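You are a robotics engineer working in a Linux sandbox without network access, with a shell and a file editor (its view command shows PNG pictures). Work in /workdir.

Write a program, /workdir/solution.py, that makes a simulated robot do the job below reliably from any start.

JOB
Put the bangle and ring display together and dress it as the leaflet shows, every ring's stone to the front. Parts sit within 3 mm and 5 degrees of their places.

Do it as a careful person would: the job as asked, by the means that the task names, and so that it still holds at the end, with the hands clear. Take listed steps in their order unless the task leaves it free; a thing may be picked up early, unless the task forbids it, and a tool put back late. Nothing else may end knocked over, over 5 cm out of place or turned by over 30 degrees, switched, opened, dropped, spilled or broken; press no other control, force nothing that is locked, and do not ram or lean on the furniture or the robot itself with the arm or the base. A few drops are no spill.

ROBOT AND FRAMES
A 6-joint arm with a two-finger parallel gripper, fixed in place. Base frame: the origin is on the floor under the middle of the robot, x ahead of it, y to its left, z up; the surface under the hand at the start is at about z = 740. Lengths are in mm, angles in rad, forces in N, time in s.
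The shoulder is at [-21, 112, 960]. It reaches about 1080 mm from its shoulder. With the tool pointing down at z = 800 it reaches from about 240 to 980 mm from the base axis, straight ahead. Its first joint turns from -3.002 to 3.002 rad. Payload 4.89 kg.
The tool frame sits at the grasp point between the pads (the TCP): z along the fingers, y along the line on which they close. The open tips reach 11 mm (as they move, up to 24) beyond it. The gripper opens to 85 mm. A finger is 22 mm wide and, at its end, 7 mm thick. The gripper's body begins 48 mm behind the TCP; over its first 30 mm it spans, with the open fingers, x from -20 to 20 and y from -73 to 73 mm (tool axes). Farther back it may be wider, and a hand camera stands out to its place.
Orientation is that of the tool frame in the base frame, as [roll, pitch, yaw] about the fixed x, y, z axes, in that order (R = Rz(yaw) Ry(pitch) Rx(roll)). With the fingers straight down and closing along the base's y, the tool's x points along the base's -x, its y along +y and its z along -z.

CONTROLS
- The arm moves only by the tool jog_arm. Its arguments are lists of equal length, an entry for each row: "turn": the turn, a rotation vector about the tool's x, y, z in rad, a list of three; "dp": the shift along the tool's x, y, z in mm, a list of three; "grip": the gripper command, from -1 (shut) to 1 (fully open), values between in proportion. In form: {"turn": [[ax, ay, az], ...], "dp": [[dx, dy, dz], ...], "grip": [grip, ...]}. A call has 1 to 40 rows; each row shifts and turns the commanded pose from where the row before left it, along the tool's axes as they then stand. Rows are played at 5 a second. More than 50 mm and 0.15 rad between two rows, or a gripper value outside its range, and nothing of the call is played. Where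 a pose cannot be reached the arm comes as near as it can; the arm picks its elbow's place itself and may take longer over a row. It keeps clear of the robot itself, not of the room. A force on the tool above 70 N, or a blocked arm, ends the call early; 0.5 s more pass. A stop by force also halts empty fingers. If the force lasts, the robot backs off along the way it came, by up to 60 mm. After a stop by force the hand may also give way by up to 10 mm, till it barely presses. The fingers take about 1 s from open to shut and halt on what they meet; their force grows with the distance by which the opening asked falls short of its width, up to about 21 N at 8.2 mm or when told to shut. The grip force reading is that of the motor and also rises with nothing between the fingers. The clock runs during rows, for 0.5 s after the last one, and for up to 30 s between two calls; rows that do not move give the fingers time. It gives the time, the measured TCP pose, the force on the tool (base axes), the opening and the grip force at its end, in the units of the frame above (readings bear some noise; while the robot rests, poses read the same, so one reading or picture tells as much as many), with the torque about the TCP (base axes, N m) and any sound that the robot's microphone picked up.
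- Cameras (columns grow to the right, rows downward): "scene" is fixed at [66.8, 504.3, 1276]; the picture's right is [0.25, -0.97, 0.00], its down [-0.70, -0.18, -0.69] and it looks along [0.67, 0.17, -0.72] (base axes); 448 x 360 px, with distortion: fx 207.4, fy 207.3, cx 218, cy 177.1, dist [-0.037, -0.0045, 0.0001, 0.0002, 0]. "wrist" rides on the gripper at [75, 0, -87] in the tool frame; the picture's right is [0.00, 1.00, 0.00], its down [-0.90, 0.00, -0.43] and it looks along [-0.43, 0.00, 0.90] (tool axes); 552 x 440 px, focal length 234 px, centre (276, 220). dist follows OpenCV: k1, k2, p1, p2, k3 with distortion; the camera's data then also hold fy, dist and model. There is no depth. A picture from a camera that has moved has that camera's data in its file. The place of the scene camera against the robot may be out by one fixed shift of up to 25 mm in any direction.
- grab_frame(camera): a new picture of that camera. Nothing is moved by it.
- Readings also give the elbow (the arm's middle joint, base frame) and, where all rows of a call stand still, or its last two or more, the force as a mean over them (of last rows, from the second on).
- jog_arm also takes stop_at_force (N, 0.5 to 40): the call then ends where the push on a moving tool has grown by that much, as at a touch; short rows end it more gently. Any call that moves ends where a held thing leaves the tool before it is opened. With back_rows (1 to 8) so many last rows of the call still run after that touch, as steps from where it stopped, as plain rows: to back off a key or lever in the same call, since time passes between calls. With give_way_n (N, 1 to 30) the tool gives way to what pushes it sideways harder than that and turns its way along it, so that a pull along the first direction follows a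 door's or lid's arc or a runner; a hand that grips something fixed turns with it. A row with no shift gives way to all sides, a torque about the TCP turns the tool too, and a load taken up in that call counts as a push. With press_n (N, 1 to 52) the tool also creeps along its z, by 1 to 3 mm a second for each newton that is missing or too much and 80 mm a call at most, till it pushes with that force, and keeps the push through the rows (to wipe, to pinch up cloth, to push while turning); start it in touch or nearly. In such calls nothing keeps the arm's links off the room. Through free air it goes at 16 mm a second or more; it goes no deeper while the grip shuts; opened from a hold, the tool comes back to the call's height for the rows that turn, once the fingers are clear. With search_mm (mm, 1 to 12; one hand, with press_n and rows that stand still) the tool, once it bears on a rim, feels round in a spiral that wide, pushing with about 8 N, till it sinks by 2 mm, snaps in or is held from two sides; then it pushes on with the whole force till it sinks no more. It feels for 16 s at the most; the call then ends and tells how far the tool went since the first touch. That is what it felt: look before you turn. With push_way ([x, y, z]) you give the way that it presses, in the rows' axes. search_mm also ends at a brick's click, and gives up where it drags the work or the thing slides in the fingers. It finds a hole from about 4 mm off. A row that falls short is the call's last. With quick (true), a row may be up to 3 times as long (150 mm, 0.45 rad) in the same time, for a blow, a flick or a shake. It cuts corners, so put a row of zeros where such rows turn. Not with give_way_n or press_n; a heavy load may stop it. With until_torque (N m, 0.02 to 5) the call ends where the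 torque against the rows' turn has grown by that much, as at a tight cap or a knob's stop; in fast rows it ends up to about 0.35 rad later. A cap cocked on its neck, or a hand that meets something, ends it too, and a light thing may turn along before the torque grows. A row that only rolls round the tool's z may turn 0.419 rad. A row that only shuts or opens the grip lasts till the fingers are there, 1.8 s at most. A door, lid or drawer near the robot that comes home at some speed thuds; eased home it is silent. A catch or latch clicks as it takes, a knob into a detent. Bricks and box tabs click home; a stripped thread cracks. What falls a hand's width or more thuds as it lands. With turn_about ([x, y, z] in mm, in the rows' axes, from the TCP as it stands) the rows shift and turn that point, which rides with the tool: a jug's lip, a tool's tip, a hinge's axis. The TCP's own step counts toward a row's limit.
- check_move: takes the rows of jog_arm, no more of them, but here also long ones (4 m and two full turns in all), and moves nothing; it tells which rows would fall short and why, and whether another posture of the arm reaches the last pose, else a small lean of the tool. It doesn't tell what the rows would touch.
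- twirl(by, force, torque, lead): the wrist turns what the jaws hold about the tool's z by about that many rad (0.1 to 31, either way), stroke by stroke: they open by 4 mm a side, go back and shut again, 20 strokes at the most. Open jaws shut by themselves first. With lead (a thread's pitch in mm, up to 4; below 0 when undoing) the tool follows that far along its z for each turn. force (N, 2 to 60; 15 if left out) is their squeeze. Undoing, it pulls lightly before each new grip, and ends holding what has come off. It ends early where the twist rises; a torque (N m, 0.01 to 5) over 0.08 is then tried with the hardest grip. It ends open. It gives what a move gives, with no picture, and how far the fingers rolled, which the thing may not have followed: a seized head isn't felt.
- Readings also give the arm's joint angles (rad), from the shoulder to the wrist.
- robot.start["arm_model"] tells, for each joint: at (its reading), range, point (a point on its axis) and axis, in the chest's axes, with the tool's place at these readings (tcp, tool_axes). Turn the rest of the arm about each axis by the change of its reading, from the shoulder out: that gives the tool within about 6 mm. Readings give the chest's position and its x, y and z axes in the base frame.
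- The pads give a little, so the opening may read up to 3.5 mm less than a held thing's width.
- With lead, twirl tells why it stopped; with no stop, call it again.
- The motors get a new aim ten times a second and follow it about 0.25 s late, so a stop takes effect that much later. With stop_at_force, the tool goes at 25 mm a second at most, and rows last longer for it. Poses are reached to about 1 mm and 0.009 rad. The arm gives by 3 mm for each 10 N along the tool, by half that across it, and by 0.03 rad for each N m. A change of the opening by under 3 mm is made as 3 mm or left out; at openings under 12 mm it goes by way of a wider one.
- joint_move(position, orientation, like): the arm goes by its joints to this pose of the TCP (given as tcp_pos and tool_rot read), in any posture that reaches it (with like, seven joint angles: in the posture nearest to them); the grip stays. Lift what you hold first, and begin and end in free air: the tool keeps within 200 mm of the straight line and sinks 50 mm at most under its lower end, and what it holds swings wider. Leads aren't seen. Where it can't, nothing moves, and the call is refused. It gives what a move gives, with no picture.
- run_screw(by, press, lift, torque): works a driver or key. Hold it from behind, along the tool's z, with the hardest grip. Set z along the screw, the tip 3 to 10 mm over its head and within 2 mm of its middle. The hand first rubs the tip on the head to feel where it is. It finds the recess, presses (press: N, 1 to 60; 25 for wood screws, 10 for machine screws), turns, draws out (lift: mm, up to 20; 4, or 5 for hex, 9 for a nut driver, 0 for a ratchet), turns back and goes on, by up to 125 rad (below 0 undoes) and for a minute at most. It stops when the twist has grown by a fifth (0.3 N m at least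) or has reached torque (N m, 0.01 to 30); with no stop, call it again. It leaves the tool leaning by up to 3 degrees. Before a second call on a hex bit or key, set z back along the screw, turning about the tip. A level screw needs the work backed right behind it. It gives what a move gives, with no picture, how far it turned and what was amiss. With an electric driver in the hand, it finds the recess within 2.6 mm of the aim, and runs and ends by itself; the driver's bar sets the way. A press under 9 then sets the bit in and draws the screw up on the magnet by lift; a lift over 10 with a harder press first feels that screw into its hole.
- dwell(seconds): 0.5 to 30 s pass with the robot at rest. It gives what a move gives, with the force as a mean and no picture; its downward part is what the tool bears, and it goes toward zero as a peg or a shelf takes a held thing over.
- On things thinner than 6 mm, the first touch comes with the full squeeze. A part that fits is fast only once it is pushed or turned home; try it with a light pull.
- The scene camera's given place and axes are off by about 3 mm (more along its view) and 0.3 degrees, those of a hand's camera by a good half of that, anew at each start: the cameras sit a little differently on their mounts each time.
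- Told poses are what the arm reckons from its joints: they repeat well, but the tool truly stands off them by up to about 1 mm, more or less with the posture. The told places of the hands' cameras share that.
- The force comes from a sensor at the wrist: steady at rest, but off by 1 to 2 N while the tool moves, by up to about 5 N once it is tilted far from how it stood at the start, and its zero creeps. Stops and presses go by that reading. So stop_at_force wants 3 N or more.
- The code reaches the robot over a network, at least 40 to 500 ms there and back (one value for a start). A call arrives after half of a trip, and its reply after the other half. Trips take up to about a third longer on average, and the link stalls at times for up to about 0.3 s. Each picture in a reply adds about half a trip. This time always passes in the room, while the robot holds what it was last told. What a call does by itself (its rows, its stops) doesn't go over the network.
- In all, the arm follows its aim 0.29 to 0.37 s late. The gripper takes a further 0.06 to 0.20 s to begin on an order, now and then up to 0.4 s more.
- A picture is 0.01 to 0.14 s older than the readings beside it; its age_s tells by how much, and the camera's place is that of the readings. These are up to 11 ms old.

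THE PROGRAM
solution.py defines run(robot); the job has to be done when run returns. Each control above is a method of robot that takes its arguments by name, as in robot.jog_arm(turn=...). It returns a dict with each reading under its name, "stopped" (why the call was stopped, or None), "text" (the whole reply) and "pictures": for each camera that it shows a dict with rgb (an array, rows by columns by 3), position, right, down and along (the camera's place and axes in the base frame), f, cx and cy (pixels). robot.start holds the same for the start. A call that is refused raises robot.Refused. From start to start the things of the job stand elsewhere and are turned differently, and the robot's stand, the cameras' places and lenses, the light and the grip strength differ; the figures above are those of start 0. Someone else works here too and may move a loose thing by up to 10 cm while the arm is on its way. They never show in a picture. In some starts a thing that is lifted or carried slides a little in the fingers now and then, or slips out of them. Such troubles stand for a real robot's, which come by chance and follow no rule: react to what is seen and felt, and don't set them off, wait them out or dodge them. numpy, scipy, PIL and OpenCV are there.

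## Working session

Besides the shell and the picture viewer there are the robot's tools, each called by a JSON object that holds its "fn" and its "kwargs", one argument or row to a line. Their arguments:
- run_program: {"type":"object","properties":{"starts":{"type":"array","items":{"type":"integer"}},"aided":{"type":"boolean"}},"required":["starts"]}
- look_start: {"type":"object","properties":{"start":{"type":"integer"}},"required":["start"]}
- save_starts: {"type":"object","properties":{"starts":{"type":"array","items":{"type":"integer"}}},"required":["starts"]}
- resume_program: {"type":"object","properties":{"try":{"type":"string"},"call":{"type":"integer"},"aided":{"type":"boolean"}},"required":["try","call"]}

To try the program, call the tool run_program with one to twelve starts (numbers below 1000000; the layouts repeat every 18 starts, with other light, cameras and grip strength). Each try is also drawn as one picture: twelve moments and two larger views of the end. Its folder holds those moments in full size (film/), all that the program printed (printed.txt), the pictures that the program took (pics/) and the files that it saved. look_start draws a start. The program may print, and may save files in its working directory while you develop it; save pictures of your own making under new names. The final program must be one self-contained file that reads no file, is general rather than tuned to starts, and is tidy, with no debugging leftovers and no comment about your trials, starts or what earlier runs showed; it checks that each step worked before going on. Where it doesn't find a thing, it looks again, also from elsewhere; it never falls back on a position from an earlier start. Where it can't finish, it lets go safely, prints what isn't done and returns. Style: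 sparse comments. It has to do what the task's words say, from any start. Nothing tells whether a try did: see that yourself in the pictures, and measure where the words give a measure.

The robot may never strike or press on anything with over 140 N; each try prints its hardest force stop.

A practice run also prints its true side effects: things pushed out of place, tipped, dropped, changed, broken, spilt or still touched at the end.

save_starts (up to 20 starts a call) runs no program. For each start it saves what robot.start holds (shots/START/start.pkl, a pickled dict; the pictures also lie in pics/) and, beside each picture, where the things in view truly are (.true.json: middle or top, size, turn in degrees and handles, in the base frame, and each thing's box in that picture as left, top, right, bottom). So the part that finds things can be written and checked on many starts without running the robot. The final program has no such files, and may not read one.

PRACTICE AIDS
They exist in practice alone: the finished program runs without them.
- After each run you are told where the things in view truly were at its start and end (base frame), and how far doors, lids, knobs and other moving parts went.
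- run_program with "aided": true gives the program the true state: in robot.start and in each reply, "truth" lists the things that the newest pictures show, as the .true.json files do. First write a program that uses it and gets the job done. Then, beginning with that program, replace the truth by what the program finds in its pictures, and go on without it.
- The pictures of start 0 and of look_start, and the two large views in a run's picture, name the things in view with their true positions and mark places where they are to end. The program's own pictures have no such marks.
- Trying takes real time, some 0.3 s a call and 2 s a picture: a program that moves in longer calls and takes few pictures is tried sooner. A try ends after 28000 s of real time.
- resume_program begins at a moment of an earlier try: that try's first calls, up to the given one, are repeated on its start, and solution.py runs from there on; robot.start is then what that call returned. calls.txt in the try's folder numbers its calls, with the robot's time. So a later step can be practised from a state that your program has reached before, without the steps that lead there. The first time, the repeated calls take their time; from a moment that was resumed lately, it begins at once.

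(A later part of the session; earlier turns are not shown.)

```bash
cd /workdir && cat src/g_eyes.py
```

```text
# ---------------------------------------------------------------- looking

# How freely a fit may move a part that sits on the stand, in the board's axes.
PLAY = {'post': (2, 2, 6, 2, 2, 2), 'bar': (2, 2, 6, 2, 2, 2), 'cone': (2, 2, 6, 3, 3, 0),
        'bangle': (8, 0.5, 0.5, 0, 4, 4), 'ring': (0.5, 0.5, 3, 3, 3, 20)}


class Eyes:
    """Takes the arm to where it can see, and keeps the room's model true."""

    def __init__(self, robot):
        self.robot = robot
        self.arm = Arm(robot)
        self.room = Room(self.arm.links)
        self.planner = Planner(self.arm, self.room)
        self.grey = table_grey([robot.start['pictures']['wrist']])
        self.fix = np.eye(4)
        self.held = self.hold = self.grasp = self.chart = self.bare = None
        self.done = []
        self.leaflet, self.board, self.post, self.bar = (Part(kind) for kind in ('leaflet', 'board', 'post', 'bar'))
        self.bangles = {c: Part('bangle', c) for step in BANGLE_STEPS for c in step}
        self.cones = [Part('cone', size, pin=pin) for pin, size in enumerate(CONE_ROW)]
        self.rings = {c: Part('ring', c, pin=pin) for pin, c in enumerate(RING_ROW)}
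        self.kit = [self.post, self.bar, *self.bangles.values(), *self.cones, *self.rings.values()]
        self.room.parts = [self.leaflet, self.board] + self.kit

    def go(self, T):
        """Takes the hand, and what it holds, round everything to the pose T."""
        goal = self.arm.links.inverse(T, 0.0)
        load = None if self.held is None else apply(self.hold, self.held.skin)
        path = None if goal is None else self.room.route(self.arm.q, goal, self.arm.width, load, height=95.0)
        if path is None:
            raise Trouble('there is no free way for the arm')
        stopped = self.arm.run_path(path, T)
        if stopped:
            raise Trouble(f'the arm was stopped: {stopped}')

    def rise(self):
        height = TABLE + 330 - self.arm.T[2, 3]
        if height > 5:
            self.go(self.arm.links.forward(self.room.raised(self.arm.q, height)))

    def load(self):
        return [] if self.held is None else self.held.solids(self.arm.T @ self.hold)

    def develop(self, picture, tool, width):
        view = View(picture, self.grey, tool, width)
        view.camera = view.told @ self.fix
        return view

    def look(self, T=None):
        if T is not None:
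            self.go(T)
        return self.develop(self.robot.grab_frame(camera='wrist')['pictures']['wrist'], self.arm.T, self.arm.width)

    def views_of(self, points, span, count, ignore=(), **options):
        """Pictures of the points from count different sides."""
        views = []
        load = None if self.held is None else apply(self.hold, self.held.skin)
        for _ in range(count):
            for longer in (1.0, 1.25, 1.6, 2.2):
                T = self.planner.viewpoint(points, span * longer, load, ignore, [v.tool for v in views], **options)
                if T is not None:
                    views.append(self.look(T).masking(self.load()))
                    break
        return views

    def overhead(self, point, yaws):
        """Pictures from high over a point, or as near to it as the arm goes."""
        base, views = self.arm.links.base, []
        out = (point - base) * (1, 1, 0)
        for yaw in yaws:
            for radius in np.clip(np.linalg.norm(out), 480, 720) - np.array([0, 60, -60, 120]):
                T = flat(*(base + radius * unit(out))[:2], heading(out) + 180 + yaw, 360) @ DOWN
                if self.planner.comfort(T) is not None and min(self.room.gap(T, 85, self.room.solids())) > 15:
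                    views.append(self.look(T).masking(self.load()))
                    break
        return views

    # The board, and the stand that grows on it.

    def find_board(self):
        """Finds the board and the leaflet; returns the pictures taken for it."""
        start, board = self.robot.start['pictures'], self.board
        first = self.develop(start['wrist'], self.arm.T, self.arm.width)
        views = [View(start['scene'], table_grey([start['scene']])), first]
        ahead = self.arm.T[:3, 3] - self.arm.links.base
        self.arm.line(shift(z=max(TABLE + 360 - self.arm.T[2, 3], 0)) @ self.arm.T)
        for swing in (0, 35, -35, 70, -70):
            spots = Chart(views, self.arm.links.base, 1050, 7).spots(board.shape, flat(0, 0, 0), 180, 1)
            if spots and spots[0][0] > 0.3:
                above = self.overhead(spots[0][1][:3, 3], (-135, -45, 45, 135))
                self.grey = table_grey([v.picture for v in above])
                above = [self.develop(v.picture, v.tool, v.width) for v in above]
                T = refine(board.shape, spots[0][1], above, radii=(10, 7, 4, 3, 2))
                if support(board.shape, T, above, slack=2.5)[0] > 0.6:
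                    board.T = T
                    self.leaflet.T = find_leaflet(above + [self.develop(first.picture, first.tool, first.width)])
                    return above
            views += self.overhead(self.arm.links.base + apply(spin(Z, swing), ahead), (0, 120))
        raise Trouble('the board was not found')

    def calibrate(self, views):
        """Finds the camera's true aim from the board and its true place from the pads, and then the board's front."""
        board, others = self.board, self.room.solids((self.board,))

        def there(x):
            return board.T @ nudge(np.array([x[0], x[1], 0, 0, 0, x[2]]))

        x = solve(lambda x: [(v, board.shape, inv(v.told @ nudge(x[3:])) @ there(x)) for v in views],
                  (10, 10, 10, 2.5, 2.5, 2.5, 0.25, 0.25, 0.25), (5, 3, 2, 2), others)
        self.fix, T = nudge(x[3:]), there(x)
        steady = View(dict(views[0].picture, rgb=np.percentile([v.rgb for v in views], 75, axis=0)), self.grey)
        move = solve(lambda move: [(steady, OPEN_PADS, inv(self.arm.mount @ pose(move) @ self.fix))], (2, 2, 2), (5, 3, 2, 2))
        log('calibrate', x, move)
        if np.linalg.norm(move) < 3:
            self.fix = pose(move) @ self.fix
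        for view in views:
            view.camera = view.told @ self.fix

        def pins(T):
            tops = np.array([(x, PIN_Y, BOARD_TOP + PIN_HEIGHT - 1) for x in PIN_X if x])
            around = tops[:, None] + circle(9, 0, 8)
            return sum((np.abs(sample(v.rgb, v.project(apply(T, tops)))
                               - np.median(sample(v.rgb, v.project(apply(T, around))), axis=1)).sum(1)
                        * sample(v.open, v.project(apply(T, tops)))).sum() for v in views)

        board.T = max((T, T @ spin(Z, 180)), key=pins)

    def stand(self, without=None):
        """The board and the parts plugged into it: the parts, and their shape in the board's frame."""
        parts = [self.board] + [p for p in (self.post, self.bar, *self.cones) if p.mounted and p is not without]
        return parts, [moved(s, inv(self.board.T) @ p.T) for p in parts for s in p.shape]

    def align(self, view, point, without=None, needed=0.58):
        """How the stand in this view is shifted from its model near a point; None if it is not surely there."""
        parts, solids = self.stand(without)
        others = self.room.solids(parts) + self.load()
        T = refine(solids, self.board.T, [view], (2, 2, 0, 0, 0, 0.3), pose(point), (6, 4, 3, 2), others)
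        D, share = T @ inv(self.board.T), anchored(solids, T, [view], others)
        log(' align', round(share, 2), apply(D, point) - point, np.degrees(rotvec(D))[2:])
        return D if share >= needed and np.linalg.norm(apply(D, point) - point) < 3.5 else None

    def measure_stand(self):
        """Measures afresh where the stand is, from high up if it is not near its place; tells whether it had moved."""
        board, before = self.board, self.board.T
        parts, solids = self.stand()
        riders = [board] + [p for p in self.kit if p.mounted]

        def adopt(guesses, views):
            fits = [refine(solids, T, views, radii=(10, 7, 4, 3, 2), others=self.room.solids(riders)) for T in guesses]
            shares = [anchored(solids, T, views, self.room.solids(parts), 1.8) for T in fits]
            log(' stand', np.round(shares, 2), [((T - board.T)[:2, 3], np.degrees(rotvec(T @ inv(board.T)))[2:]) for T in fits])
            if max(shares, default=0) < 0.5:
                return False
            D = fits[np.argmax(shares)] @ inv(board.T)
            for part in riders:
                part.T = D @ part.T
            return True

        for yaws in ((-45, 135), (45, -135), (0, 180)):
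            self.rise()
            views = self.overhead(board.T[:3, 3], yaws)
            spots = Chart(views, board.T[:3, 3], 400, 5).spots(board.shape, flat(0, 0, 0), 180, 2)
            if adopt([board.T] + [T if T[:3, 0] @ board.T[:3, 0] > 0 else T @ spin(Z, 180) for _, T in spots], views):
                if near(board, before, 2.5):
                    return False
                corners = apply(board.T, board.shape[0].corners)
                if adopt([board.T], views + self.views_of(corners, 300, 2, riders, tilts=(10, 25, 0, -10))):
                    return True
        raise Trouble('the board was not found again')

    # The parts.

    @staticmethod
    def lose(part, last):
        part.T, part.mounted, part.last = None, False, last[:3, 3]

    def rate(self, part, guess, views, spread=ON_TABLE, frame=None, radii=(7, 5, 3, 2, 2)):
        """Fits a part near the guess; returns how well the views bear it out, and its pose."""
        others = self.room.solids((part,))
        T = refine(part.shape, guess, views, spread, frame, radii, others)
        if part.kind in ('bangle', 'cone'):
            T = T @ spin(Z, heading(T[:3, :3].T @ guess[:3, 0]))
        share, count = support(part.shape, T, views, others)
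        return share * count / (count + 8), T

    def best_fit(self, part, guesses, views, mounted):
        """The best fit from the most promising of the guesses, as (share, pose)."""
        others = self.room.solids((part,))
        guesses = sorted(guesses, key=lambda T: -support(part.shape, T, views, others, 2.5)[0])[:3]
        if not mounted:
            return max((self.rate(part, T, views) for T in guesses), key=lambda fit: fit[0])
        return max((self.rate(part, T, views, PLAY[part.kind], pose(T[:3, 3], self.board.T[:3, :3])) for T in guesses),
                   key=lambda fit: fit[0])

    def sight(self, part, views, needed=0.4):
        """Fits a part to close views of the place where it is thought to be; tells whether it is there."""
        guesses = [part.T]
        if part.kind == 'ring':
            band = part.T
            if not part.mounted:
                bands = [refine(part.shape[:1], pose(p) @ band, views, (30, 30, 0, 0, 0, 0)) for p in (0 * Z, *circle(3.5, 0, 5))]
                band = max(bands, key=lambda T: support(part.shape[:1], T, views)[0])
            guesses = [band @ spin(Z, yaw) for yaw in range(0, 360, 15)]
        elif part.kind == 'bangle' and part.mounted:
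            guesses = [pose(x * self.board.T[:3, 0]) @ part.T for x in range(-15, 16, 3)]
        share, T = self.best_fit(part, guesses, views, part.mounted)
        log(' sight', part, round(share, 2), (T - part.T)[:3, 3], np.degrees(rotvec(T @ inv(part.T))))
        if share > needed:
            part.T = T
        return share > needed

    def candidates(self, part, chart, count, upset=False):
        """Places in the chart where a part like this may lie, best first, as (merit, pose, variant)."""
        known, found = self.room.solids((part,)), []
        ways = resting(part.kind, part.variant) + (resting(part.kind, part.variant, True) if upset else [])
        for (rest, yaws), level in itertools.product(ways, (0, BOARD_TOP) if upset else (0,)):
            for score, T in chart.spots(part.shape, flat(0, 0, 0, level) @ rest, yaws, count):
                over_board = distance(self.board.solids(), np.array([[*T[:2, 3], TABLE + 15]]))[0] < 0
                if score > 0.15 and over_board == (level > 0) and distance(known, apply(T, part.skin)).min() > -4:
                    near = nearest_views(chart.views, T[:3, 3], 5)
                    variants = CONE_HEIGHTS if part.kind == 'cone' else (part.variant,)
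                    fits = [(*self.rate(Part(part.kind, v), T, near, radii=(4, 3, 2, 2)), v) for v in variants]
                    share, T, variant = max(fits, key=lambda fit: fit[0])
                    found.append((share + score, T, variant))
        found.sort(key=lambda f: -f[0])
        log(' candidates', part, [(round(m, 2), T[:2, 3].round(), v) for m, T, v in found])
        return found

    def perches(self, part):
        """The places on the stand where a part may have come to rest."""
        if part.kind == 'bangle':
            places = [on_bar(x) for x in range(-126, 127, 4) if abs(x) > 28 and self.bar.mounted]
        elif part.kind == 'ring':
            places = [on_cone(c.pin) @ spin(Z, yaw) for c in self.cones if c.mounted for yaw in range(0, 360, 20)]
        else:
            places = [home(part)] if part is not self.bar or self.post.mounted else []
        return [self.board.T @ T for T in places]

    def confirm(self, part, T, mounted=False):
        """Takes a close look at a likely place; tells whether the part is there."""
        part.T, part.mounted = T, mounted
        points = apply(T, part.skin)
        span = 150 + 0.5 * np.linalg.norm(np.ptp(points, axis=0))
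        views = self.views_of(points, span, 1, (part,), tilts=(0, -8, 38, 46, 10, 25, 52))
        if not self.sight(part, views, 0.5):
            part.T, part.mounted = None, False
        return part.T is not None

    def sweeps(self, centre):
        """Pictures of ever more of the table, each lot with the middle and half width of what it shows."""
        yield self.views_of(centre[None], 300, 2, self.kit), centre, 260
        yield self.views_of(centre[None], 380, 2, self.kit, tilts=(40, 52, 25)), centre, 400
        middle = self.board.T[:3, 3]
        yield self.views_of(middle[None] + 90 * Z, 300, 3, self.kit, tilts=(25, 10, 40)), middle, 300
        for point in sorted(middle + circle(330, 0, 7), key=lambda p: np.linalg.norm(p - centre)):
            if self.room.stray([point]) < 150:
                yield self.views_of(point[None], 340, 2, self.kit), point, 330

    def find(self, part):
        """Looks for a part: round where it was last seen, on the stand, and then all over the table."""
        log('FIND', part, part.last)
        tried = []
        centre = self.board.T[:3, 3] if part.last is None else np.array([*part.last[:2], TABLE])
        for views, centre, half in self.sweeps(centre):
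            chart = Chart(views, centre, half, 2.5, self.room.solids((self.board,))[1:])
            likely = [(merit - 0.25, T, False) for merit, T, variant in self.candidates(part, chart, 4, True)
                      if variant == part.variant and merit > 0.55]
            if views and self.perches(part):
                share, T = self.best_fit(part, self.perches(part), views, True)
                likely += [(share, T, True)] if share > 0.35 else []
            for _, T, mounted in sorted(likely, key=lambda place: -place[0])[:3]:
                if sum(apart(T, other) < 12 for other in tried) < 2:
                    tried.append(T)
                    if self.confirm(part, T, mounted):
                        return
        raise Trouble(f'the {part} was not found')

    def search(self, views):
        """Looks for all parts in the views, large ones first; returns the likely places of each."""
        centre, places = self.board.T[:3, 3], {}
        for part in self.kit:
            part.T = None
        chart = Chart(views, centre, 620, 3, self.room.solids((self.board,))[1:])
        cones = self.candidates(self.cones[1], chart, 9)
        for part in self.kit:
            if part is self.rings[RING_ROW[0]]:
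                chart = Chart(views, centre, 620, 3, self.room.solids()[1:])
            found = cones if part.kind == 'cone' else self.candidates(part, chart, 5)
            places[part] = [(merit, T) for merit, T, variant in found if variant == part.variant and merit > 0.45
                            and all(p.T is None or apart(p.T, T) > 20 for p in self.kit)]
            if places[part] and places[part][0][0] > 0.7:
                part.T = places[part][0][1]
        self.room.mark_ground()
        return places

    def survey(self):
        """Finds the board, the leaflet and as many of the parts as can be seen."""
        views, board = self.find_board(), self.board
        self.search(views)
        views += self.views_of(apply(board.T, board.shape[0].corners), 270, 4, (board,), tilts=(10, 25, 0, -10))
        self.calibrate(views)
        for kinds in (('post', 'bar', 'cone'), ('bangle', 'ring')):
            seen = [p.T[:3, 3] for p in self.kit if p.kind in kinds and p.T is not None]
            if seen:
                views += self.views_of(np.median(seen, axis=0)[None], 340, 3, self.kit)
        for part, places in self.search(views).items():
            if part.kind == 'ring' or part.T is None:
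                any(self.confirm(part, T) for _, T in places)
        self.room.mark_ground()
        solids = [s for p in self.kit if p.T is not None for s in p.solids()]
        self.chart = Chart(views, board.T[:3, 3], 620, 5, solids)
        self.bare = self.chart.bare(solids)
```

```bash
cd /workdir && cat src/h_hands.py src/i_job.py src/j_run.py
```

```text
# ---------------------------------------------------------------- handling

# How freely a part may turn between the pads, about the tool's axes.
IN_HAND = {'post': (0, 4, 0), 'bar': (0, 4, 0), 'bangle': (2, 8, 2), 'cone': (0.3, 5, 0.3), 'ring': (0.5, 3, 10)}


class NoPlan(Trouble):
    """No grasp serves both ends of a move."""


class Hands(Eyes):
    """Picks things up and sets them down, looking before and after."""

    def settle(self, T, force=14):
        """A short straight move that ends if it meets anything."""
        stopped = self.arm.line(T, step=5, rest=2, stop_at_force=force)
        if stopped:
            raise Trouble(f'the hand was stopped: {stopped}')

    def fits(self, T):
        """Whether the hand has room at the tool pose T."""
        things, table = self.room.gap(T, self.arm.width, self.room.solids())
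        return things > -2 and table > -1

    def holding(self):
        return self.held is not None and abs(self.arm.width - self.grasp.span) < 5

    def feel_hold(self, view):
        """Checks that the part is still held, and measures how."""
        part, arm = self.held, self.arm
        if not self.holding():
            raise Trouble(f'the {part} is not in the fingers')
        now, pads = arm.T @ self.hold, arm.T @ shift(z=tip(self.grasp.span) - 8)
        ray = unit((apply(self.hold, part.skin.mean(0)) - arm.mount[:3, 3]) * (1, 0, 1))
        across = np.vstack([np.diag((0, 0.6, 0, *IN_HAND[part.kind])), (*2 * np.cross(Y, ray), 0, 0, 0)])
        free = np.vstack([across, (*3 * ray, 0, 0, 0)])
        # One view tells depth badly, so a part counts as slid that way only if it then fits clearly better.
        fits = [self.rate(part, now, [view], across, pads), self.rate(part, now, [view], free, pads)]
        if max(share for share, _ in fits) < 0.55:
            slides = [pads @ shift(x, 0, z) @ spin(Y, turn) @ inv(pads) @ now
                      for x, z, turn in itertools.product(range(-15, 16, 5), range(-25, 21, 5), range(-24, 25, 12))]
            slides.sort(key=lambda T: -support(part.shape, T, [view], self.room.solids(), 2.5)[0])
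            fits.append(max((self.rate(part, T, [view], free, pads) for T in slides[:3]), key=lambda fit: fit[0]))
        share, T = fits[int(np.argmax([fit[0] - cost for fit, cost in zip(fits, (0, 0.1, 0.2))]))]
        log(' hold', part, 'w', arm.width, np.round([f[0] for f in fits], 2), (inv(pads) @ T @ inv(now) @ pads)[:3, 3], np.degrees(rotvec(inv(pads) @ T @ inv(now) @ pads)))
        if share > 0.5:
            self.hold = inv(arm.T) @ T

    def approach(self, part, grasp):
        """Brings the open hand before the part, looking twice; tells whether the part lies as planned."""
        arm, planned = self.arm, part.T
        if grasp.opening < arm.width - 2:
            arm.jaws(grasp.opening)
        self.go(planned @ grasp.at @ shift(z=-60))
        if grasp.opening >= arm.width - 2:
            arm.jaws(grasp.opening)
        for back in (60, 30):
            if back == 30:
                self.settle(part.T @ grasp.at @ shift(z=-back))
            seen = self.sight(part, [self.look()])
            if not (seen and near(part, planned, 5)):
                arm.line(planned @ grasp.at @ shift(z=-60))
                if not seen:
                    self.lose(part, planned)
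                    raise Trouble(f'the {part} is not where it was')
                return False
        return True

    def pick(self, part, use, goals, ways, base):
        """Takes hold of the part in a way that suits one of the goals, and returns that goal."""
        arm = self.arm
        for _ in range(4):
            plan = self.planner.transfer(part, use, goals, ways, base)
            if plan is None:
                raise NoPlan(f'no grasp suits the {part}')
            _, grasp, part.T, goal = plan
            log('pick', part, use, round(plan[0], 1), 'tilt', round(angle((part.T @ grasp.at)[:3, 2], -Z)), round(angle((goal @ grasp.at)[:3, 2], -Z)))
            if self.approach(part, grasp):
                break
        else:
            raise Trouble(f'the {part} does not stay where it is seen')
        T = part.T @ grasp.at
        self.settle(T @ shift(z=-30))
        if arm.line(T, stop_at_force=10) and apart(arm.T, T) > 2.5:
            arm.line(T @ shift(z=-60))
            self.lose(part, part.T)
            raise Trouble(f'the hand met something on its way to the {part}')
        log('  at', (inv(T) @ arm.T)[:3, 3], arm.force)
        arm.jaws(0)
        # The pads centre the part between them and square it to their faces.
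        off = inv(arm.T) @ T
        self.hold = shift(off[0, 3], 0, off[2, 3]) @ spin(Y, np.degrees(rotvec(off)[1])) @ inv(grasp.shut)
        self.held, self.grasp = part, grasp
        self.lose(part, part.T)
        if not self.holding():
            raise Trouble(f'the fingers missed the {part}')
        return goal

    def lift(self, height=25.0):
        self.settle(shift(z=height) @ self.arm.aim, 30)
        self.feel_hold(self.look())

    def release(self, mounted):
        """Lets go and draws the hand back as far as there is room."""
        part, arm = self.held, self.arm
        things = self.room.solids()
        part.T, part.mounted, self.held = arm.T @ self.hold, mounted, None
        arm.jaws(self.grasp.opening)
        least = min(self.room.gap(arm.aim, arm.width, things)[0], 2) - 3
        steps = [arm.aim @ shift(z=-back) for back in (0, 2, 6, 12, 20, 30, 42, 54, 60, 60)]
        arm.follow(list(itertools.takewhile(lambda T: self.room.gap(T, arm.width, things)[0] > least, steps)))

    def free_spots(self, part):
        """Resting poses on bare table within the kit's ground, handiest first."""
        rest, yaws = resting(part.kind, part.variant)[0]
        things, base = self.room.solids((part,)), self.arm.links.base
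        now = self.arm.T[:3, 3] if part.T is None else part.T[:3, 3]
        spots = []
        for x, y in self.chart.xy[::6, ::6].reshape(-1, 2):
            for yaw in range(0, max(yaws, 1), 45):
                T = flat(x, y, yaw) @ rest
                P = apply(T, part.skin[::7])
                if sample(self.bare, self.chart.cells(P)).min() > 25 and self.room.on_ground(P):
                    room, reach = distance(things, P).min(), np.linalg.norm((T[:3, 3] - base)[:2])
                    if room > 22:
                        spots.append((abs(reach - 620) + 0.4 * np.linalg.norm(T[:3, 3] - now) - 5 * room, T))
        return [T for _, T in sorted(spots, key=lambda spot: spot[0])]

    def set_down(self, goal):
        part, arm = self.held, self.arm
        self.feel_hold(self.look(shift(z=30) @ goal @ inv(self.hold)))
        T = goal @ inv(self.hold)
        if not self.fits(T):
            raise Trouble(f'the {part} has slid in the fingers')
        arm.line(shift(z=-3) @ T, step=3, stop_at_force=4)
        self.release(False)
        part.T = pose((part.T - goal)[:3, 3] * (1, 1, 0)) @ goal

    def put_aside(self):
        """Sets the held part down where the present hold allows, or failing that lets go just above the table."""
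        part, grasp = self.held, self.grasp.like(inv(self.hold))
        spots = self.free_spots(part)[:48]
        for drop, i in itertools.product((0, 6, 15, 30), range(0, len(spots), 6)):
            poses = [shift(z=drop) @ T @ S for T in spots[i:i + 6] for S in symmetries(part.kind)]
            found = self.planner.stance(part, grasp, poses, [30 * Z])
            if found is not None:
                self.set_down(found[1])
                if drop:
                    self.lose(part, part.T)
                return
        raise Trouble(f'there is no place to put the {part} down')

    def relocate(self, part, spots):
        there = self.pick(part, 'move', spots, [30 * Z], [])
        self.lift()
        self.set_down(there)

    def take(self, part, use, goal, way, base):
        """Picks the part up for a goal on the board, by way of a handier place if need be; returns the goal."""
        for _ in range(3):
            goals, ways = [self.board.T @ goal], [self.board.T[:3, :3] @ way]
            try:
                return inv(self.board.T) @ self.pick(part, use, goals, ways, base)
            except NoPlan:
                spots = (T for T in self.free_spots(part)[:80] if self.planner.transfer(part, use, goals, ways, base, T))
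                self.relocate(part, list(itertools.islice(spots, 12)))
        raise NoPlan(f'no grasp suits the {part}')

    def aim_at(self, goal, needed=0.58):
        """Looks at the held part and the stand; returns the tool pose for the goal, or None if the stand has moved."""
        view = self.look()
        self.feel_hold(view)
        D = self.align(view, (self.board.T @ goal)[:3, 3], needed=needed)
        return None if D is None else D @ self.board.T @ goal @ inv(self.hold)

    def carry(self, goal, way):
        """Brings the held part to a shift of way from its goal on the board; returns the goal's tool pose."""
        needed = 0.58
        for _ in range(5):
            planned = self.board.T @ goal @ inv(self.hold)
            if not self.fits(planned):
                raise Trouble(f'the {self.held} cannot be fitted as it is held')
            self.go(pose(self.board.T[:3, :3] @ way) @ planned)
            T = self.aim_at(goal, needed)
            if T is None:
                self.measure_stand()
                needed = max(needed - 0.3, 0)
            elif apart(T, planned) < 6 and self.fits(T):
                return T
        raise Trouble(f'the {self.held} cannot be lined up')

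    def plug(self, T, lead, force, search):
        """Lowers the held part onto its tenon or pin, lead deep, to the tool pose T; tells whether it went home."""
        arm = self.arm

        def push(force):
            arm.line(shift(z=-force / 3 - 3) @ T, step=3, stop_at_force=force)
            log('  push', force, (arm.T - T)[:3, 3], arm.force)
            return (arm.T - T)[2, 3]

        self.settle(shift(z=lead + 5) @ T)
        if push(6) > lead / 2 and self.holding():
            arm.follow([arm.aim] * 2, press_n=12, search_mm=search, push_way=(arm.aim[:3, :3].T @ -Z).tolist())
            log('  search', arm.reply['stopped'], (arm.T - T)[:3, 3], arm.force)
        T = pose((arm.T - T)[:3, 3] * (1, 1, 0)) @ T
        return self.holding() and (arm.T - T)[2, 3] < lead - 4 and push(force) < 3

    def free_hand(self):
        """After a mishap: draws the hand clear, and puts down what it still holds."""
        part, arm = self.held, self.arm
        if part is None:
            return
        arm.jaws(0)
        if not self.holding():
            self.release(False)
            self.lose(part, part.T)
            return
        x, y, z = (inv(self.board.T @ home(self.bar)) @ arm.T @ self.hold)[:3, 3]
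        if part.kind == 'bangle' and abs(x) < BAR_HALF + 12 and np.hypot(y, z) < 16:
            if abs(x) < BAR_HALF - 8:
                return self.release(True)
            self.settle(pose(self.board.T[:3, 0] * np.sign(x) * 30) @ arm.aim)
        else:
            load = apply(arm.T @ self.hold, part.skin)
            height = next((h for h in range(0, 70, 10) if distance(self.room.solids(), load + h * Z).min() > 9), 30)
            self.settle(shift(z=height) @ arm.aim, 30)
        self.feel_hold(self.look())
        self.put_aside()


# ---------------------------------------------------------------- the job

HOOK = BAR_HALF - 18
LIFTED = BANGLE_BORE - BAR_RADIUS - 1.5

# The measured miss, in mm and degrees, up to which a part is left as it is.
GOOD = {'post': (3, 3.5), 'bar': (3, 3.5), 'cone': (3, 4), 'bangle': (1.7, 3), 'ring': (2.2, 2.5)}


def along_bar(x):
    """The shift that takes a hanging bangle from x to just off the nearer end of the bar."""
    return np.array([np.sign(x) * (BAR_HALF + 22) - x, 0, LIFTED])


class Job(Hands):
    def fit_plugged(self, part):
        lead, force = (PIN_HEIGHT, 15) if part.kind == 'cone' else (TENON, 25)
        way = (lead + 12) * Z
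        goal = self.take(part, 'fit', home(part), way, [self.post if part is self.bar else self.board])
        self.lift()
        for search in (4, 7):
            T = self.carry(goal, way)
            if self.plug(T, lead, force, search):
                self.release(True)
                part.T = self.board.T @ goal
                return
            self.lift(T[2, 3] + way[2] - self.arm.T[2, 3])
        raise Trouble(f'the {part} does not go in')

    def hookable(self, part, x):
        """Whether a bangle fresh from the table can be hung on the bar at x."""
        poses = [self.board.T @ on_bar(x) @ S for S in symmetries('bangle')]
        ways = [self.board.T[:3, :3] @ along_bar(x)]
        return any(self.planner.stance(part, grasp, poses, ways) for grasp in grasps('bangle', part.variant, 'hang'))

    def hang(self, goal, T):
        """Slides the held bangle along the bar to the tool pose T, and lets it down."""
        arm = self.arm
        self.settle(shift(z=LIFTED) @ T, 6)
        seen = self.aim_at(goal, 0.4)
        T = T if seen is None else seen
        self.settle(shift(z=6) @ T)
        arm.line(shift(z=-1) @ T, step=1.5, stop_at_force=3)
        log('  hung', arm.reply['stopped'], (arm.T - T)[:3, 3], arm.force)
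        self.release(True)

    def fit_bangle(self, part):
        """Hangs a bangle on an end of the bar, takes it afresh from above and brings it to its place."""
        x = home(part)[0, 3]
        if not part.mounted:
            end = np.sign(x) * HOOK if self.hookable(part, np.sign(x) * HOOK) else -np.sign(x) * HOOK
            goal = self.take(part, 'hang', on_bar(end), along_bar(end), [])
            self.lift()
            self.hang(goal, self.carry(goal, along_bar(end)))
        now = (inv(self.board.T) @ part.T)[0, 3]
        way = LIFTED * Z if now * x > 0 else along_bar(x)
        goal = inv(self.board.T) @ self.pick(part, 'fit', [self.board.T @ home(part)], [self.board.T[:3, :3] @ way], [])
        self.lift(LIFTED)
        if now * x > 0:
            self.hang(goal, self.board.T @ goal @ inv(self.hold))
        else:
            self.settle(pose(self.board.T[:3, 0] * along_bar(now)[0]) @ self.arm.aim, 6)
            self.hang(goal, self.carry(goal, way))

    def fit_ring(self, part):
        arm, cone = self.arm, self.cones[part.pin]
        lead = BOARD_TOP + CONE_HEIGHTS[cone.variant] + RING_HEIGHT / 2 - home(part)[2, 3]
        way, clear = (lead + 8) * Z, 55 if part.mounted else 25
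        goal = self.take(part, 'fit', home(part), way, [cone])
        self.lift(clear)
        T = self.carry(goal, way)
        self.settle(shift(z=lead + 5) @ T)
        arm.line(shift(z=-6) @ T, step=3, stop_at_force=6)
        log('  seated', arm.reply['stopped'], (arm.T - T)[:3, 3], arm.force)
        if (arm.T - T)[2, 3] > 8 or not self.holding():
            raise Trouble(f'the {part} does not go down on its cone')
        self.release(True)

    def miss(self, part, views, needed):
        """How far from its place the views show a part, in mm and degrees; None if they do not show it."""
        aligned = []
        for view in views:
            D = self.align(view, part.T[:3, 3], part, needed)
            if D is not None:
                aligned.append(copy.copy(view))
                aligned[-1].camera = inv(D) @ view.camera
        if not aligned or not self.sight(part, aligned):
            return None
        seen, place = part.T, self.board.T @ home(part)
        if part.kind in ('bangle', 'cone'):
            turn = min(angle(seen[:3, 2], (place @ S)[:3, 2]) for S in symmetries(part.kind))
        else:
            turn = min(np.degrees(np.linalg.norm(rotvec(inv(place @ S) @ seen))) for S in symmetries(part.kind))
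        log(' MISS', part, (inv(self.board.T) @ seen - home(part))[:3, 3], round(turn, 1))
        return np.array([apart(seen, place), turn])

    def facing(self, points, span, count, ignore, tilts):
        """Pictures taken square to the row of pins, from the front where the arm can."""
        square = heading(self.board.T[:3, 1])
        for yaws in ([square + 180 + d for d in (0, 15, -15, 30, -30)], range(0, 360, 20)):
            views = self.views_of(points, span, count, ignore, yaws=yaws, tilts=tilts)
            if views:
                return views
        return []

    def inspect(self, part, lenience):
        """Tells whether a part that sits on the stand is in its place."""
        before = inv(self.board.T) @ part.T
        for doubt in (False, True):
            if doubt:
                self.measure_stand()
            points = apply(part.T, part.skin)
            span = 135 + 0.5 * np.linalg.norm(np.ptp(points, axis=0))
            tilts = (10, 0, 25, -10, 40) if part.kind == 'bangle' else (-20, -30, 55, -10, 45, 0, 10)
            miss = self.miss(part, self.facing(points, span, 1 + doubt, (part,), tilts), 0.25 if doubt else 0.5)
            if miss is not None:
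                good = np.all(miss < lenience * np.array(GOOD[part.kind]))
                if good and part.kind in ('post', 'bar', 'cone'):
                    part.T = self.board.T @ min((home(part) @ S for S in symmetries(part.kind)),
                                                key=lambda T: np.abs(T - before).sum())
                return good
        self.lose(part, part.T)
        raise Trouble(f'the {part} is not seen on the stand')

    def see_to(self, part, lenience=1.0):
        """Fits a part and checks it, as often as it takes within reason; tells whether it was in place already."""
        fit = {'bangle': self.fit_bangle, 'ring': self.fit_ring}.get(part.kind, self.fit_plugged)
        fits = 0
        for _ in range(12):
            try:
                self.free_hand()
                if part.T is None:
                    self.find(part)
                if part.mounted and self.inspect(part, max(lenience, min(0.8 + 0.2 * fits, 1.6))):
                    return fits == 0
                fit(part)
                fits += 1
            except (Trouble, self.robot.Refused) as why:
                print(f'{part}: {why}')
                log('TROUBLE', part, why)
        raise Trouble(f'the {part} could not be put in its place')

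    def steps(self):
        """The parts in the leaflet's order."""
        yield self.post
        yield self.bar
        for step in BANGLE_STEPS:
            # A bangle that has to be hooked on at the other end goes first, while that end is free.
            yield from sorted((self.bangles[c] for c in step),
                              key=lambda part: self.hookable(part, np.sign(home(part)[0, 3]) * HOOK))
        yield from self.cones
        yield from self.rings.values()

    @contextmanager
    def foreseeing(self, part):
        """Has the model show the stand as it will be when this part's turn comes."""
        earlier = {p: p.T for p in self.kit[:self.kit.index(part)]}
        for p in earlier:
            p.T = self.board.T @ home(p)
        yield
        for p, T in earlier.items():
            p.T = T

    def handy(self, part, T, merit):
        poses = [T @ S for S in symmetries(part.kind)]
        return any(self.planner.stance(part, grasp, poses, [25 * Z], best=merit - grasp.merit)
                   for grasp in grasps(part.kind, part.variant, 'fit'))

    def gather(self, part):
        """Moves a part to a handier place if the stand is going to be in the way of taking it."""
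        with self.foreseeing(part):
            if part.T is None or self.handy(part, part.T, -2):
                return
        spots = self.free_spots(part)[:150]
        with self.foreseeing(part):
            spots = list(itertools.islice((T for T in spots if self.handy(part, T, 8)), 12))
        self.relocate(part, spots)

    def build(self):
        self.survey()
        for part in (*self.cones, *self.rings.values()):
            try:
                self.free_hand()
                self.gather(part)
            except (Trouble, self.robot.Refused) as why:
                print(f'{part}: {why}')
        for part in self.steps():
            self.see_to(part)
            self.done.append(part)
        # The bangles and rings can only be in place if what bears them is, too.
        for _ in range(3):
            if all([self.see_to(part, 1.4) for part in (*self.bangles.values(), *self.rings.values())]):
                break
        self.rise()

    def give_up(self):
        """Lets go of what the hand holds, low over whatever is beneath if it cannot be put down, and draws clear."""
        with suppress(Trouble, self.robot.Refused):
            self.free_hand()
        with suppress(Trouble, self.robot.Refused):
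            if self.held is not None:
                self.arm.line(shift(z=TABLE - self.arm.T[2, 3]) @ self.arm.aim, step=5, stop_at_force=4)
                self.release(False)
            self.rise()
        print('Not done:', ', '.join(str(part) for part in self.kit if part not in self.done))


def run(robot):
    job = Job(robot)
    try:
        job.build()
        print('The display is built and dressed.')
    except (Trouble, robot.Refused) as why:
        print(f'Stopping: {why}.')
        job.give_up()
```

```bash
cd /workdir && cat h_log.py h_full.py mkresume.py t_plan.py ed.py lg.sh; sed -n 1,200p devlib.py
```

```text
import time as _time
np.set_printoptions(suppress=True, linewidth=220, precision=2)
_T0 = _time.process_time()
_LOG = []
def log(*a):
    _LOG.append(' '.join(str(x) for x in a).replace('array', '').replace('np.float64', ''))
def flush_log():
    open('log.txt', 'w').write('\n'.join(_LOG) + f'\ncpu {_time.process_time() - _T0:.0f}\n')

import pickle as _pickle
NAMES={'jade':'green','gilt':'gilt','carnelian':'red','lapis':'blue'}
class Spy:
    """Records the state of the job at each picture."""
    def __init__(self, robot):
        self._r = robot; self.start = robot.start; self.Refused = robot.Refused; self.truth = robot.start.get('truth'); self.n = 0
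        self.job = None; self.shots = {}; self.all_truth = {}
    def __getattr__(self, name):
        def call(**k):
            r = getattr(self._r, name)(**k)
            self.n += 1
            if name == 'grab_frame':
                J = self.job
                self.truth = r.get('truth'); _LOG.append(f'#{self.n}')
                for t in self.truth or []: self.all_truth[t['name']] = t
                self.shots[self.n] = dict(tool=J.arm.T, width=J.arm.width, fix=J.fix, grey=J.grey, truth=self.truth, hold=J.hold, time=J.arm.reply['time_s'],
                    held=None if J.held is None else J.room.parts.index(J.held), parts=[(p.T, p.mounted) for p in J.room.parts],
                    grasp=None if J.grasp is None else dict(J.grasp.__dict__), grip=J.arm.grip, aim=J.arm.aim, done=[J.kit.index(p) for p in J.done], ground=J.room.ground)
            elif r['stopped'] and 'as much as was asked' not in r['stopped'] and 'it sank' not in r['stopped'] or 'short' in r['text'] or 'reach' in r['text']:
                log('   REPLY', self.n, r['text'][:260].replace('\n', ' | '))
            elif r.get('sound') or 'heard' in r['text'] or 'sound' in r['text']:
                log('   SOUND', r.get('sound'), r['text'][-200:])
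            return r
        return call
    def save(self):
        _pickle.dump(self.shots, open('shots.pkl', 'wb'))

def true_of(truth, part):
    name = {'post': 'square post', 'bar': 'bangle bar', 'board': 'display board'}.get(part.kind)
    if part.kind == 'bangle': name = {v: k for k, v in NAMES.items()}[part.variant] + ' bangle'
    if part.kind == 'cone': name = part.variant + ' ring cone'
    if part.kind == 'ring': name = part.variant + ' enamel ring'
    c = [t for t in truth or [] if t['name'] == name]
    if part.T is not None: c.sort(key=lambda t: np.linalg.norm(np.array(t['centre']) - part.T[:3, 3]))
    return c[0] if c else None

class Logged(Job):
    def miss(self, part, views, needed):
        m = Job.miss(self, part, views, needed)
        t = true_of(self.robot.truth, part)
        if t: log(' TRUE', part, apply(inv(self.board.T), t['centre']) - home(part)[:3, 3], round((t['yaw'] - heading(self.board.T[:3, 0]) + 180) % 360 - 180, 1), t.get('tilt'))
        return m

def harness(robot, cls, body):
    import traceback
    robot = Spy(robot)
    J = robot.job = cls(robot)
    try:
        body(J)
    except Exception:
        print(traceback.format_exc()[-600:])
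    flush_log(); robot.save()

def _body(J):
    try:
        J.build()
        print('done', J.arm.reply['time_s'])
    except (Trouble, J.robot.Refused) as why:
        print(f'Stopping: {why}.')
        J.give_up()

def run(robot):
    harness(robot, Logged, _body)
"""mkresume.py RUN N 'body': solution.py that resumes at picture call N."""
import sys,pickle,base64,glob,numpy as np
from util import start
run,n,body=sys.argv[1],int(sys.argv[2]),sys.argv[3]
S=pickle.load(open(f'runs/{run}/shots.pkl','rb')); r=dict(S[n]); r.pop('truth'); r['n']=n
s=int(run.split('start')[1]); r['model']=start(s%18)['arm_model']
def plain(o):
    if isinstance(o,np.ndarray): return o.tolist()
    if isinstance(o,dict): return {k:plain(v) for k,v in o.items()}
    if isinstance(o,(list,tuple)): return [plain(v) for v in o]
    return o.item() if isinstance(o,np.generic) else o
src=''.join(open(f).read() for f in sorted(glob.glob('src/*.py'))+['h_log.py'])
src+=f'''
_R={plain(r)!r}
def run(robot):
    A=lambda v:None if v is None else np.array(v)
    robot.start.setdefault('arm_model',_R['model'])
    def body(J):
        J.robot.n=_R['n']
        for p,(T,m) in zip(J.room.parts,_R['parts']): p.T,p.mounted=A(T),m
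        J.fix,J.grey,J.hold=A(_R['fix']),A(_R['grey']),A(_R['hold']); J.nominal=J.hold
        J.room.mark_ground()
        if _R.get('ground'): J.room.ground=np.float32(_R['ground'])
        if _R.get('grasp'):
            J.grasp=Grasp(np.eye(4),0,10,0); J.grasp.__dict__.update({{k:A(v) if isinstance(v,list) else v for k,v in _R['grasp'].items()}})
        if _R['held'] is not None: J.held=J.room.parts[_R['held']]; J.held.T=None; J.arm.grip=-1.0
        J.arm.grip=_R.get('grip',J.arm.grip)
        J.done=[J.kit[i] for i in _R.get('done',[])]
        J.chart=Chart([],J.board.T[:3,3],620,5); J.bare=np.full(J.chart.xy.shape[:2],99,np.float32)
        {body}
    harness(robot,Logged,body)
'''
open('solution.py','w').write(src)
"""Dry run of the planning on true layouts with an ideal robot."""
from devlib import *
import sys,devlib
np.set_printoptions(suppress=True,linewidth=200,precision=1)
VERB='-v' in sys.argv
devlib.log=lambda *a: print(*a) if VERB and a[0] in('pick','TROUBLE') else None
class Ideal:
    Refused=ValueError
    def __init__(s,n):
        s.start=start(n); s.L=Linkage(s.start); s.T=pose(s.start['tcp_pos'],Rotation.from_euler('xyz',s.start['tool_rot']).as_matrix()); s.t=0; s.w=85.; s.job=None
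    def jog_arm(s,turn,dp,grip,**o):
        for a,d in zip(turn,dp):
            assert np.linalg.norm(a)<=0.15 and np.linalg.norm(d)<=50,(a,d)
            s.T=s.T@pose(d,Rotation.from_rotvec(a).as_matrix()); s.t+=max(.2,np.linalg.norm(d)/25 if 'stop_at_force' in o else 0)
            if s.L.inverse(s.T,-0.01) is None: print('UNREACHABLE',s.T[:3,3])
        s.t+=.9
        if 'stop_at_force' in o and s.job.held is not None and o['stop_at_force'] in(6,15,25) and sys._getframe(3).f_code.co_name=='push':
            s.T=shift(z=sys._getframe(3).f_locals['T'][2,3]-s.T[2,3])@s.T
        q=np.zeros(7); q[s.L.joints]=s.L.inverse(s.T,-1)
        w=(grip[-1]+1)*42.5
        if w<1: w=sys._getframe(3).f_locals.get('grasp',s.job.grasp).span if sys._getframe(3).f_code.co_name=='pick' else s.job.grasp.span
        return {'tcp_pos':s.T[:3,3],'tool_rot':Rotation.from_matrix(s.T[:3,:3]).as_euler('xyz'),'joint angles':q,'width':w,'force':[0,0,0],'stopped':None}
class Blind:
    def __init__(s,T): s.tool=T
    def masking(s,x): return s
class Dry(Job):
    def look(s,T=None):
        if T is not None: s.go(T)
        s.robot.t+=.4; return Blind(s.arm.T)
    def feel_hold(s,v): pass
    def sight(s,*a): return True
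    def align(s,*a,**k): return np.eye(4)
    def miss(s,part,views,needed):
        if not views: print('NO VIEW',part); return None
        ray=unit(part.T[:3,3]-apply(views[0].tool,s.arm.mount[:3,3])); r=s.board.T[:3,:3].T@ray
        s.notes.append('%d/%d'%(angle(ray,-Z),(heading(r)+90)%360-180)); return np.zeros(2)
    def set_down(s,g): s.notes.append('RELOC '+str(s.held)); Job.set_down(s,g)
    def survey(s):
        ps=true_parts(s.n); s.board.T=ps[0].T if ps[0].kind=='board' else None
        for q in s.kit:
            c=[p for p in ps if (p.kind,p.variant)==(q.kind,q.variant)]
            if c: q.T=c[0].T; ps.remove(c[0])
        s.leaflet.T=LEAF.get(s.n)
        s.room.mark_ground()
        miss=[q for q in s.kit if q.T is None]
        class C:
            xy=np.stack(np.meshgrid(s.board.T[0,3]+np.arange(-620,621,5),s.board.T[1,3]+np.arange(-620,621,5)),-1)
            def cells(c,P): return (P[:,:2]-c.xy[0,0])/5
        s.chart=C(); s.bare=np.full(C.xy.shape[:2],99,np.float32)
        for q in miss:
            q.T=None; sp=s.free_spots(q); q.T=sp[len(sp)//2]
LEAF=pickle.load(open('leaf.pkl','rb'))
if __name__=='__main__':
    for n in [int(a) for a in sys.argv[1:] if a!='-v']:
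        t0=time.time(); R=Ideal(n); J=R.job=Dry(R); J.n=n; J.notes=[]
        try: J.build(); res='ok'
        except Trouble as e: res='FAIL '+str(e)
        print(n,res,'robot %.0f cpu %.0f'%(R.t,time.time()-t0),' '.join(J.notes[:-9]),flush=True)
def sub(f,a,b):
    f='/workdir/'+f; s=open(f).read(); assert s.count(a)==1,(f,a,s.count(a)); open(f,'w').write(s.replace(a,b))
def swap(f,a,b,new):
    """replaces the text from a up to (not including) b"""
    f='/workdir/'+f; s=open(f).read(); i=s.index(a); j=s.index(b,i+1) if b else len(s); open(f,'w').write(s[:i]+new+s[j:])
#!/bin/bash
grep -v candidates runs/$1/log.txt | tr '\n' '|' | sed 's/|#/ #/g' | tr '|' '\n' | sed -E 's/\[ +/[/g; s/ +\]/]/g; s/  +/ /g' | cut -c1-${2:-150}
from util import *
import glob,re,os,time
for f in sorted(glob.glob('/workdir/src/*.py')): exec(compile(open(f).read(),f,'exec'))
NAMES={'jade':'green','gilt':'gilt','carnelian':'red','lapis':'blue'}
def true_part(t):
    n=t['name'];c=t['centre'];y=t['yaw']
    if n=='display board': return Part('board',None,flat(c[0],c[1],y))
    if n=='square post': return Part('post',None,flat(c[0],c[1],y,14)@spin(X,90))
    if n=='bangle bar': return Part('bar',None,flat(c[0],c[1],y,23))
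    if n.endswith(' bangle'): return Part('bangle',NAMES[n.split()[0]],flat(c[0],c[1],y,7.5))
    if n.endswith('cone'): return Part('cone',n.split()[0],flat(c[0],c[1],y))
    if n.endswith('enamel ring'): return Part('ring',n.split()[0],flat(c[0],c[1],y,4.5)@shift(y=3.9))
def true_parts(s): return [p for p in map(true_part,truth(s%18)) if p]
def pics(run,cam='wrist'): return [load(f) for f in sorted(glob.glob(f'/workdir/runs/{run}/pics/*{cam}.png'))]
MOUNT=pose((75,0,-87),Rotation.from_matrix(np.array([[0,1,0],[-0.9026,0,-0.4305],[-0.4305,0,0.9026]]).T).as_matrix())
def views_of(ps,width=85,grey=None,mount=None):
    grey=table_grey(ps[:5]) if grey is None else grey
    out=[]
    for p in ps:
        C=pose(p['position'],Rotation.from_matrix(np.array([p['right'],p['down'],p['along']]).T).as_matrix())
        out.append(View(p,grey,C@inv(MOUNT if mount is None else mount),width))
    return out
def mount_of(s):
    d=start(s);p=d['pictures']['wrist']
    return inv(pose(d['tcp_pos'],Rotation.from_euler('xyz',d['tool_rot']).as_matrix()))@pose(p['position'],Rotation.from_matrix(np.array([p['right'],p['down'],p['along']]).T).as_matrix())
def draw(view,items,k=3,others=(),masked=True):
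    im=cv2.resize(view.rgb[:,:,::-1].astype(np.uint8),None,fx=k,fy=k,interpolation=cv2.INTER_CUBIC)
    for solids,T in items:
        C=inv(view.camera)@T
        for s,P,N in outline(view,solids,C,others):
            uv=view.pixels(apply(C,P)); o,w=edges(view,s.colour,uv,N,2)
            for q,oo,ww in zip(uv,o,w):
                cv2.circle(im,tuple(np.round((q+.5)*k-.5).astype(int).tolist()),1,(0,255,0) if ww>.4 and abs(oo)<1.2 else (0,0,255),-1 if k>2 else 0)
    return im
def log(*a): print(*a)
def montage(run,idx=None,cols=5,f=.6,out='v/m.png'):
    fs=sorted(glob.glob(f'/workdir/runs/{run}/pics/*wrist.png'))
    fs=fs if idx is None else [fs[i] for i in idx]
    t=[]
    for x in fs:
        im=cv2.resize(cv2.imread(x),None,fx=f,fy=f,interpolation=cv2.INTER_AREA if f<1 else cv2.INTER_CUBIC); cv2.putText(im,os.path.basename(x)[:-10],(3,14),0,.5,(0,255,255),1); t.append(im)
    while len(t)%cols: t.append(t[0]*0)
    cv2.imwrite('/workdir/'+out,np.vstack([np.hstack(t[i:i+cols]) for i in range(0,len(t),cols)]))
def replay(run):
    s=int(run.split('start')[1]); ps=pics(run); grey=table_grey(ps[1:5]); V=views_of(ps,85,grey,mount_of(s%18) if s<18 else None)
    parts=true_parts(s); b=parts[0]
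    mv=lambda x:b.T@nudge(np.array([x[0],x[1],0,0,0,x[2]]))
    x=solve(lambda x:[(v,b.shape,inv(v.told@nudge(x[3:]))@mv(x)) for v in V[1:9]],(10,10,10,2.5,2.5,2.5,.25,.25,.25),(5,3,2,2),[q for p in parts[1:] for q in p.solids()])
    for v in V: v.camera=v.told@nudge(x[3:])
    b.T=mv(x)
    return V,parts
def crop(v,P,r,k,items=None,others=()):
    uv=v.project(P[None])[0]; im=draw(v,items or [],k,others); im=cv2.copyMakeBorder(im,r*k,r*k,r*k,r*k,0)
    x,y=(uv*k).astype(int)+r*k
    return im[y-r*k:y+r*k,x-r*k:x+r*k]
def sheet(tiles,cols,size=None,out='v/m.png'):
    if size: tiles=[cv2.resize(t,(size,size),interpolation=cv2.INTER_AREA) for t in tiles]
    tiles=list(tiles)
    while len(tiles)%cols: tiles.append(tiles[0]*0)
    cv2.imwrite('/workdir/'+out,np.vstack([np.hstack(tiles[i:i+cols]) for i in range(0,len(tiles),cols)]))
import pickle
def shot(run,n,_c={}):
    """The view at call n with the job's state: (view, parts, record)."""
    if run not in _c: _c[run]=pickle.load(open(f'/workdir/runs/{run}/shots.pkl','rb'))
    r=_c[run][n]; p=load(sorted(glob.glob(f'/workdir/runs/{run}/pics/*_wrist.png'),key=lambda f:int(os.path.basename(f).split('_')[0]))[1+sorted(_c[run]).index(n)])
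    last=_c[run][max(_c[run])]
    v=View(p,last['grey'],r['tool'],r['width']); v.camera=v.told@last['fix']
    parts=[Part(k) for k in ('leaflet','board','post','bar')]+[Part('bangle',c) for s in BANGLE_STEPS for c in s]+[Part('cone',s,pin=i) for i,s in enumerate(CONE_ROW)]+[Part('ring',c,pin=i) for i,c in enumerate(RING_ROW)]
    for q,(T,m) in zip(parts,r['parts']): q.T,q.mounted=T,m
    if r['held'] is not None: parts[r['held']].T=r['tool']@r['hold']
    return v,parts,r
def shots(run): return sorted(pickle.load(open(f'/workdir/runs/{run}/shots.pkl','rb')))
def overlay(run,n,k=2,only=None):
    v,ps,r=shot(run,n); ps=[p for p in ps[1:] if p.T is not None]
    im=cv2.resize(v.rgb[:,:,::-1].astype(np.uint8),None,fx=k,fy=k,interpolation=cv2.INTER_CUBIC)
    for p in ps:
        C=inv(v.camera)@p.T
        for s,P,N in outline(v,p.shape,C,[x for q in ps if q is not p for x in q.solids()]):
            uv=v.pixels(apply(C,P)); o,w=edges(v,s.colour,uv,N,2)
            for q,oo,ww in zip(uv,o,w): cv2.circle(im,tuple(np.round((q+.5)*k-.5).astype(int).tolist()),1,(0,255,0) if ww>.4 and abs(oo)<1.2 else (0,0,255),-1 if k>2 else 0)
    cv2.putText(im,str(n),(5,20),0,.7,(0,255,255),2)
    return im
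def grid(ims,cols,w=None,out='v/m.png'):
    if w: ims=[cv2.resize(i,(w,int(i.shape[0]*w/i.shape[1])),interpolation=cv2.INTER_AREA) for i in ims]
    sheet(ims,cols,None,out)
```

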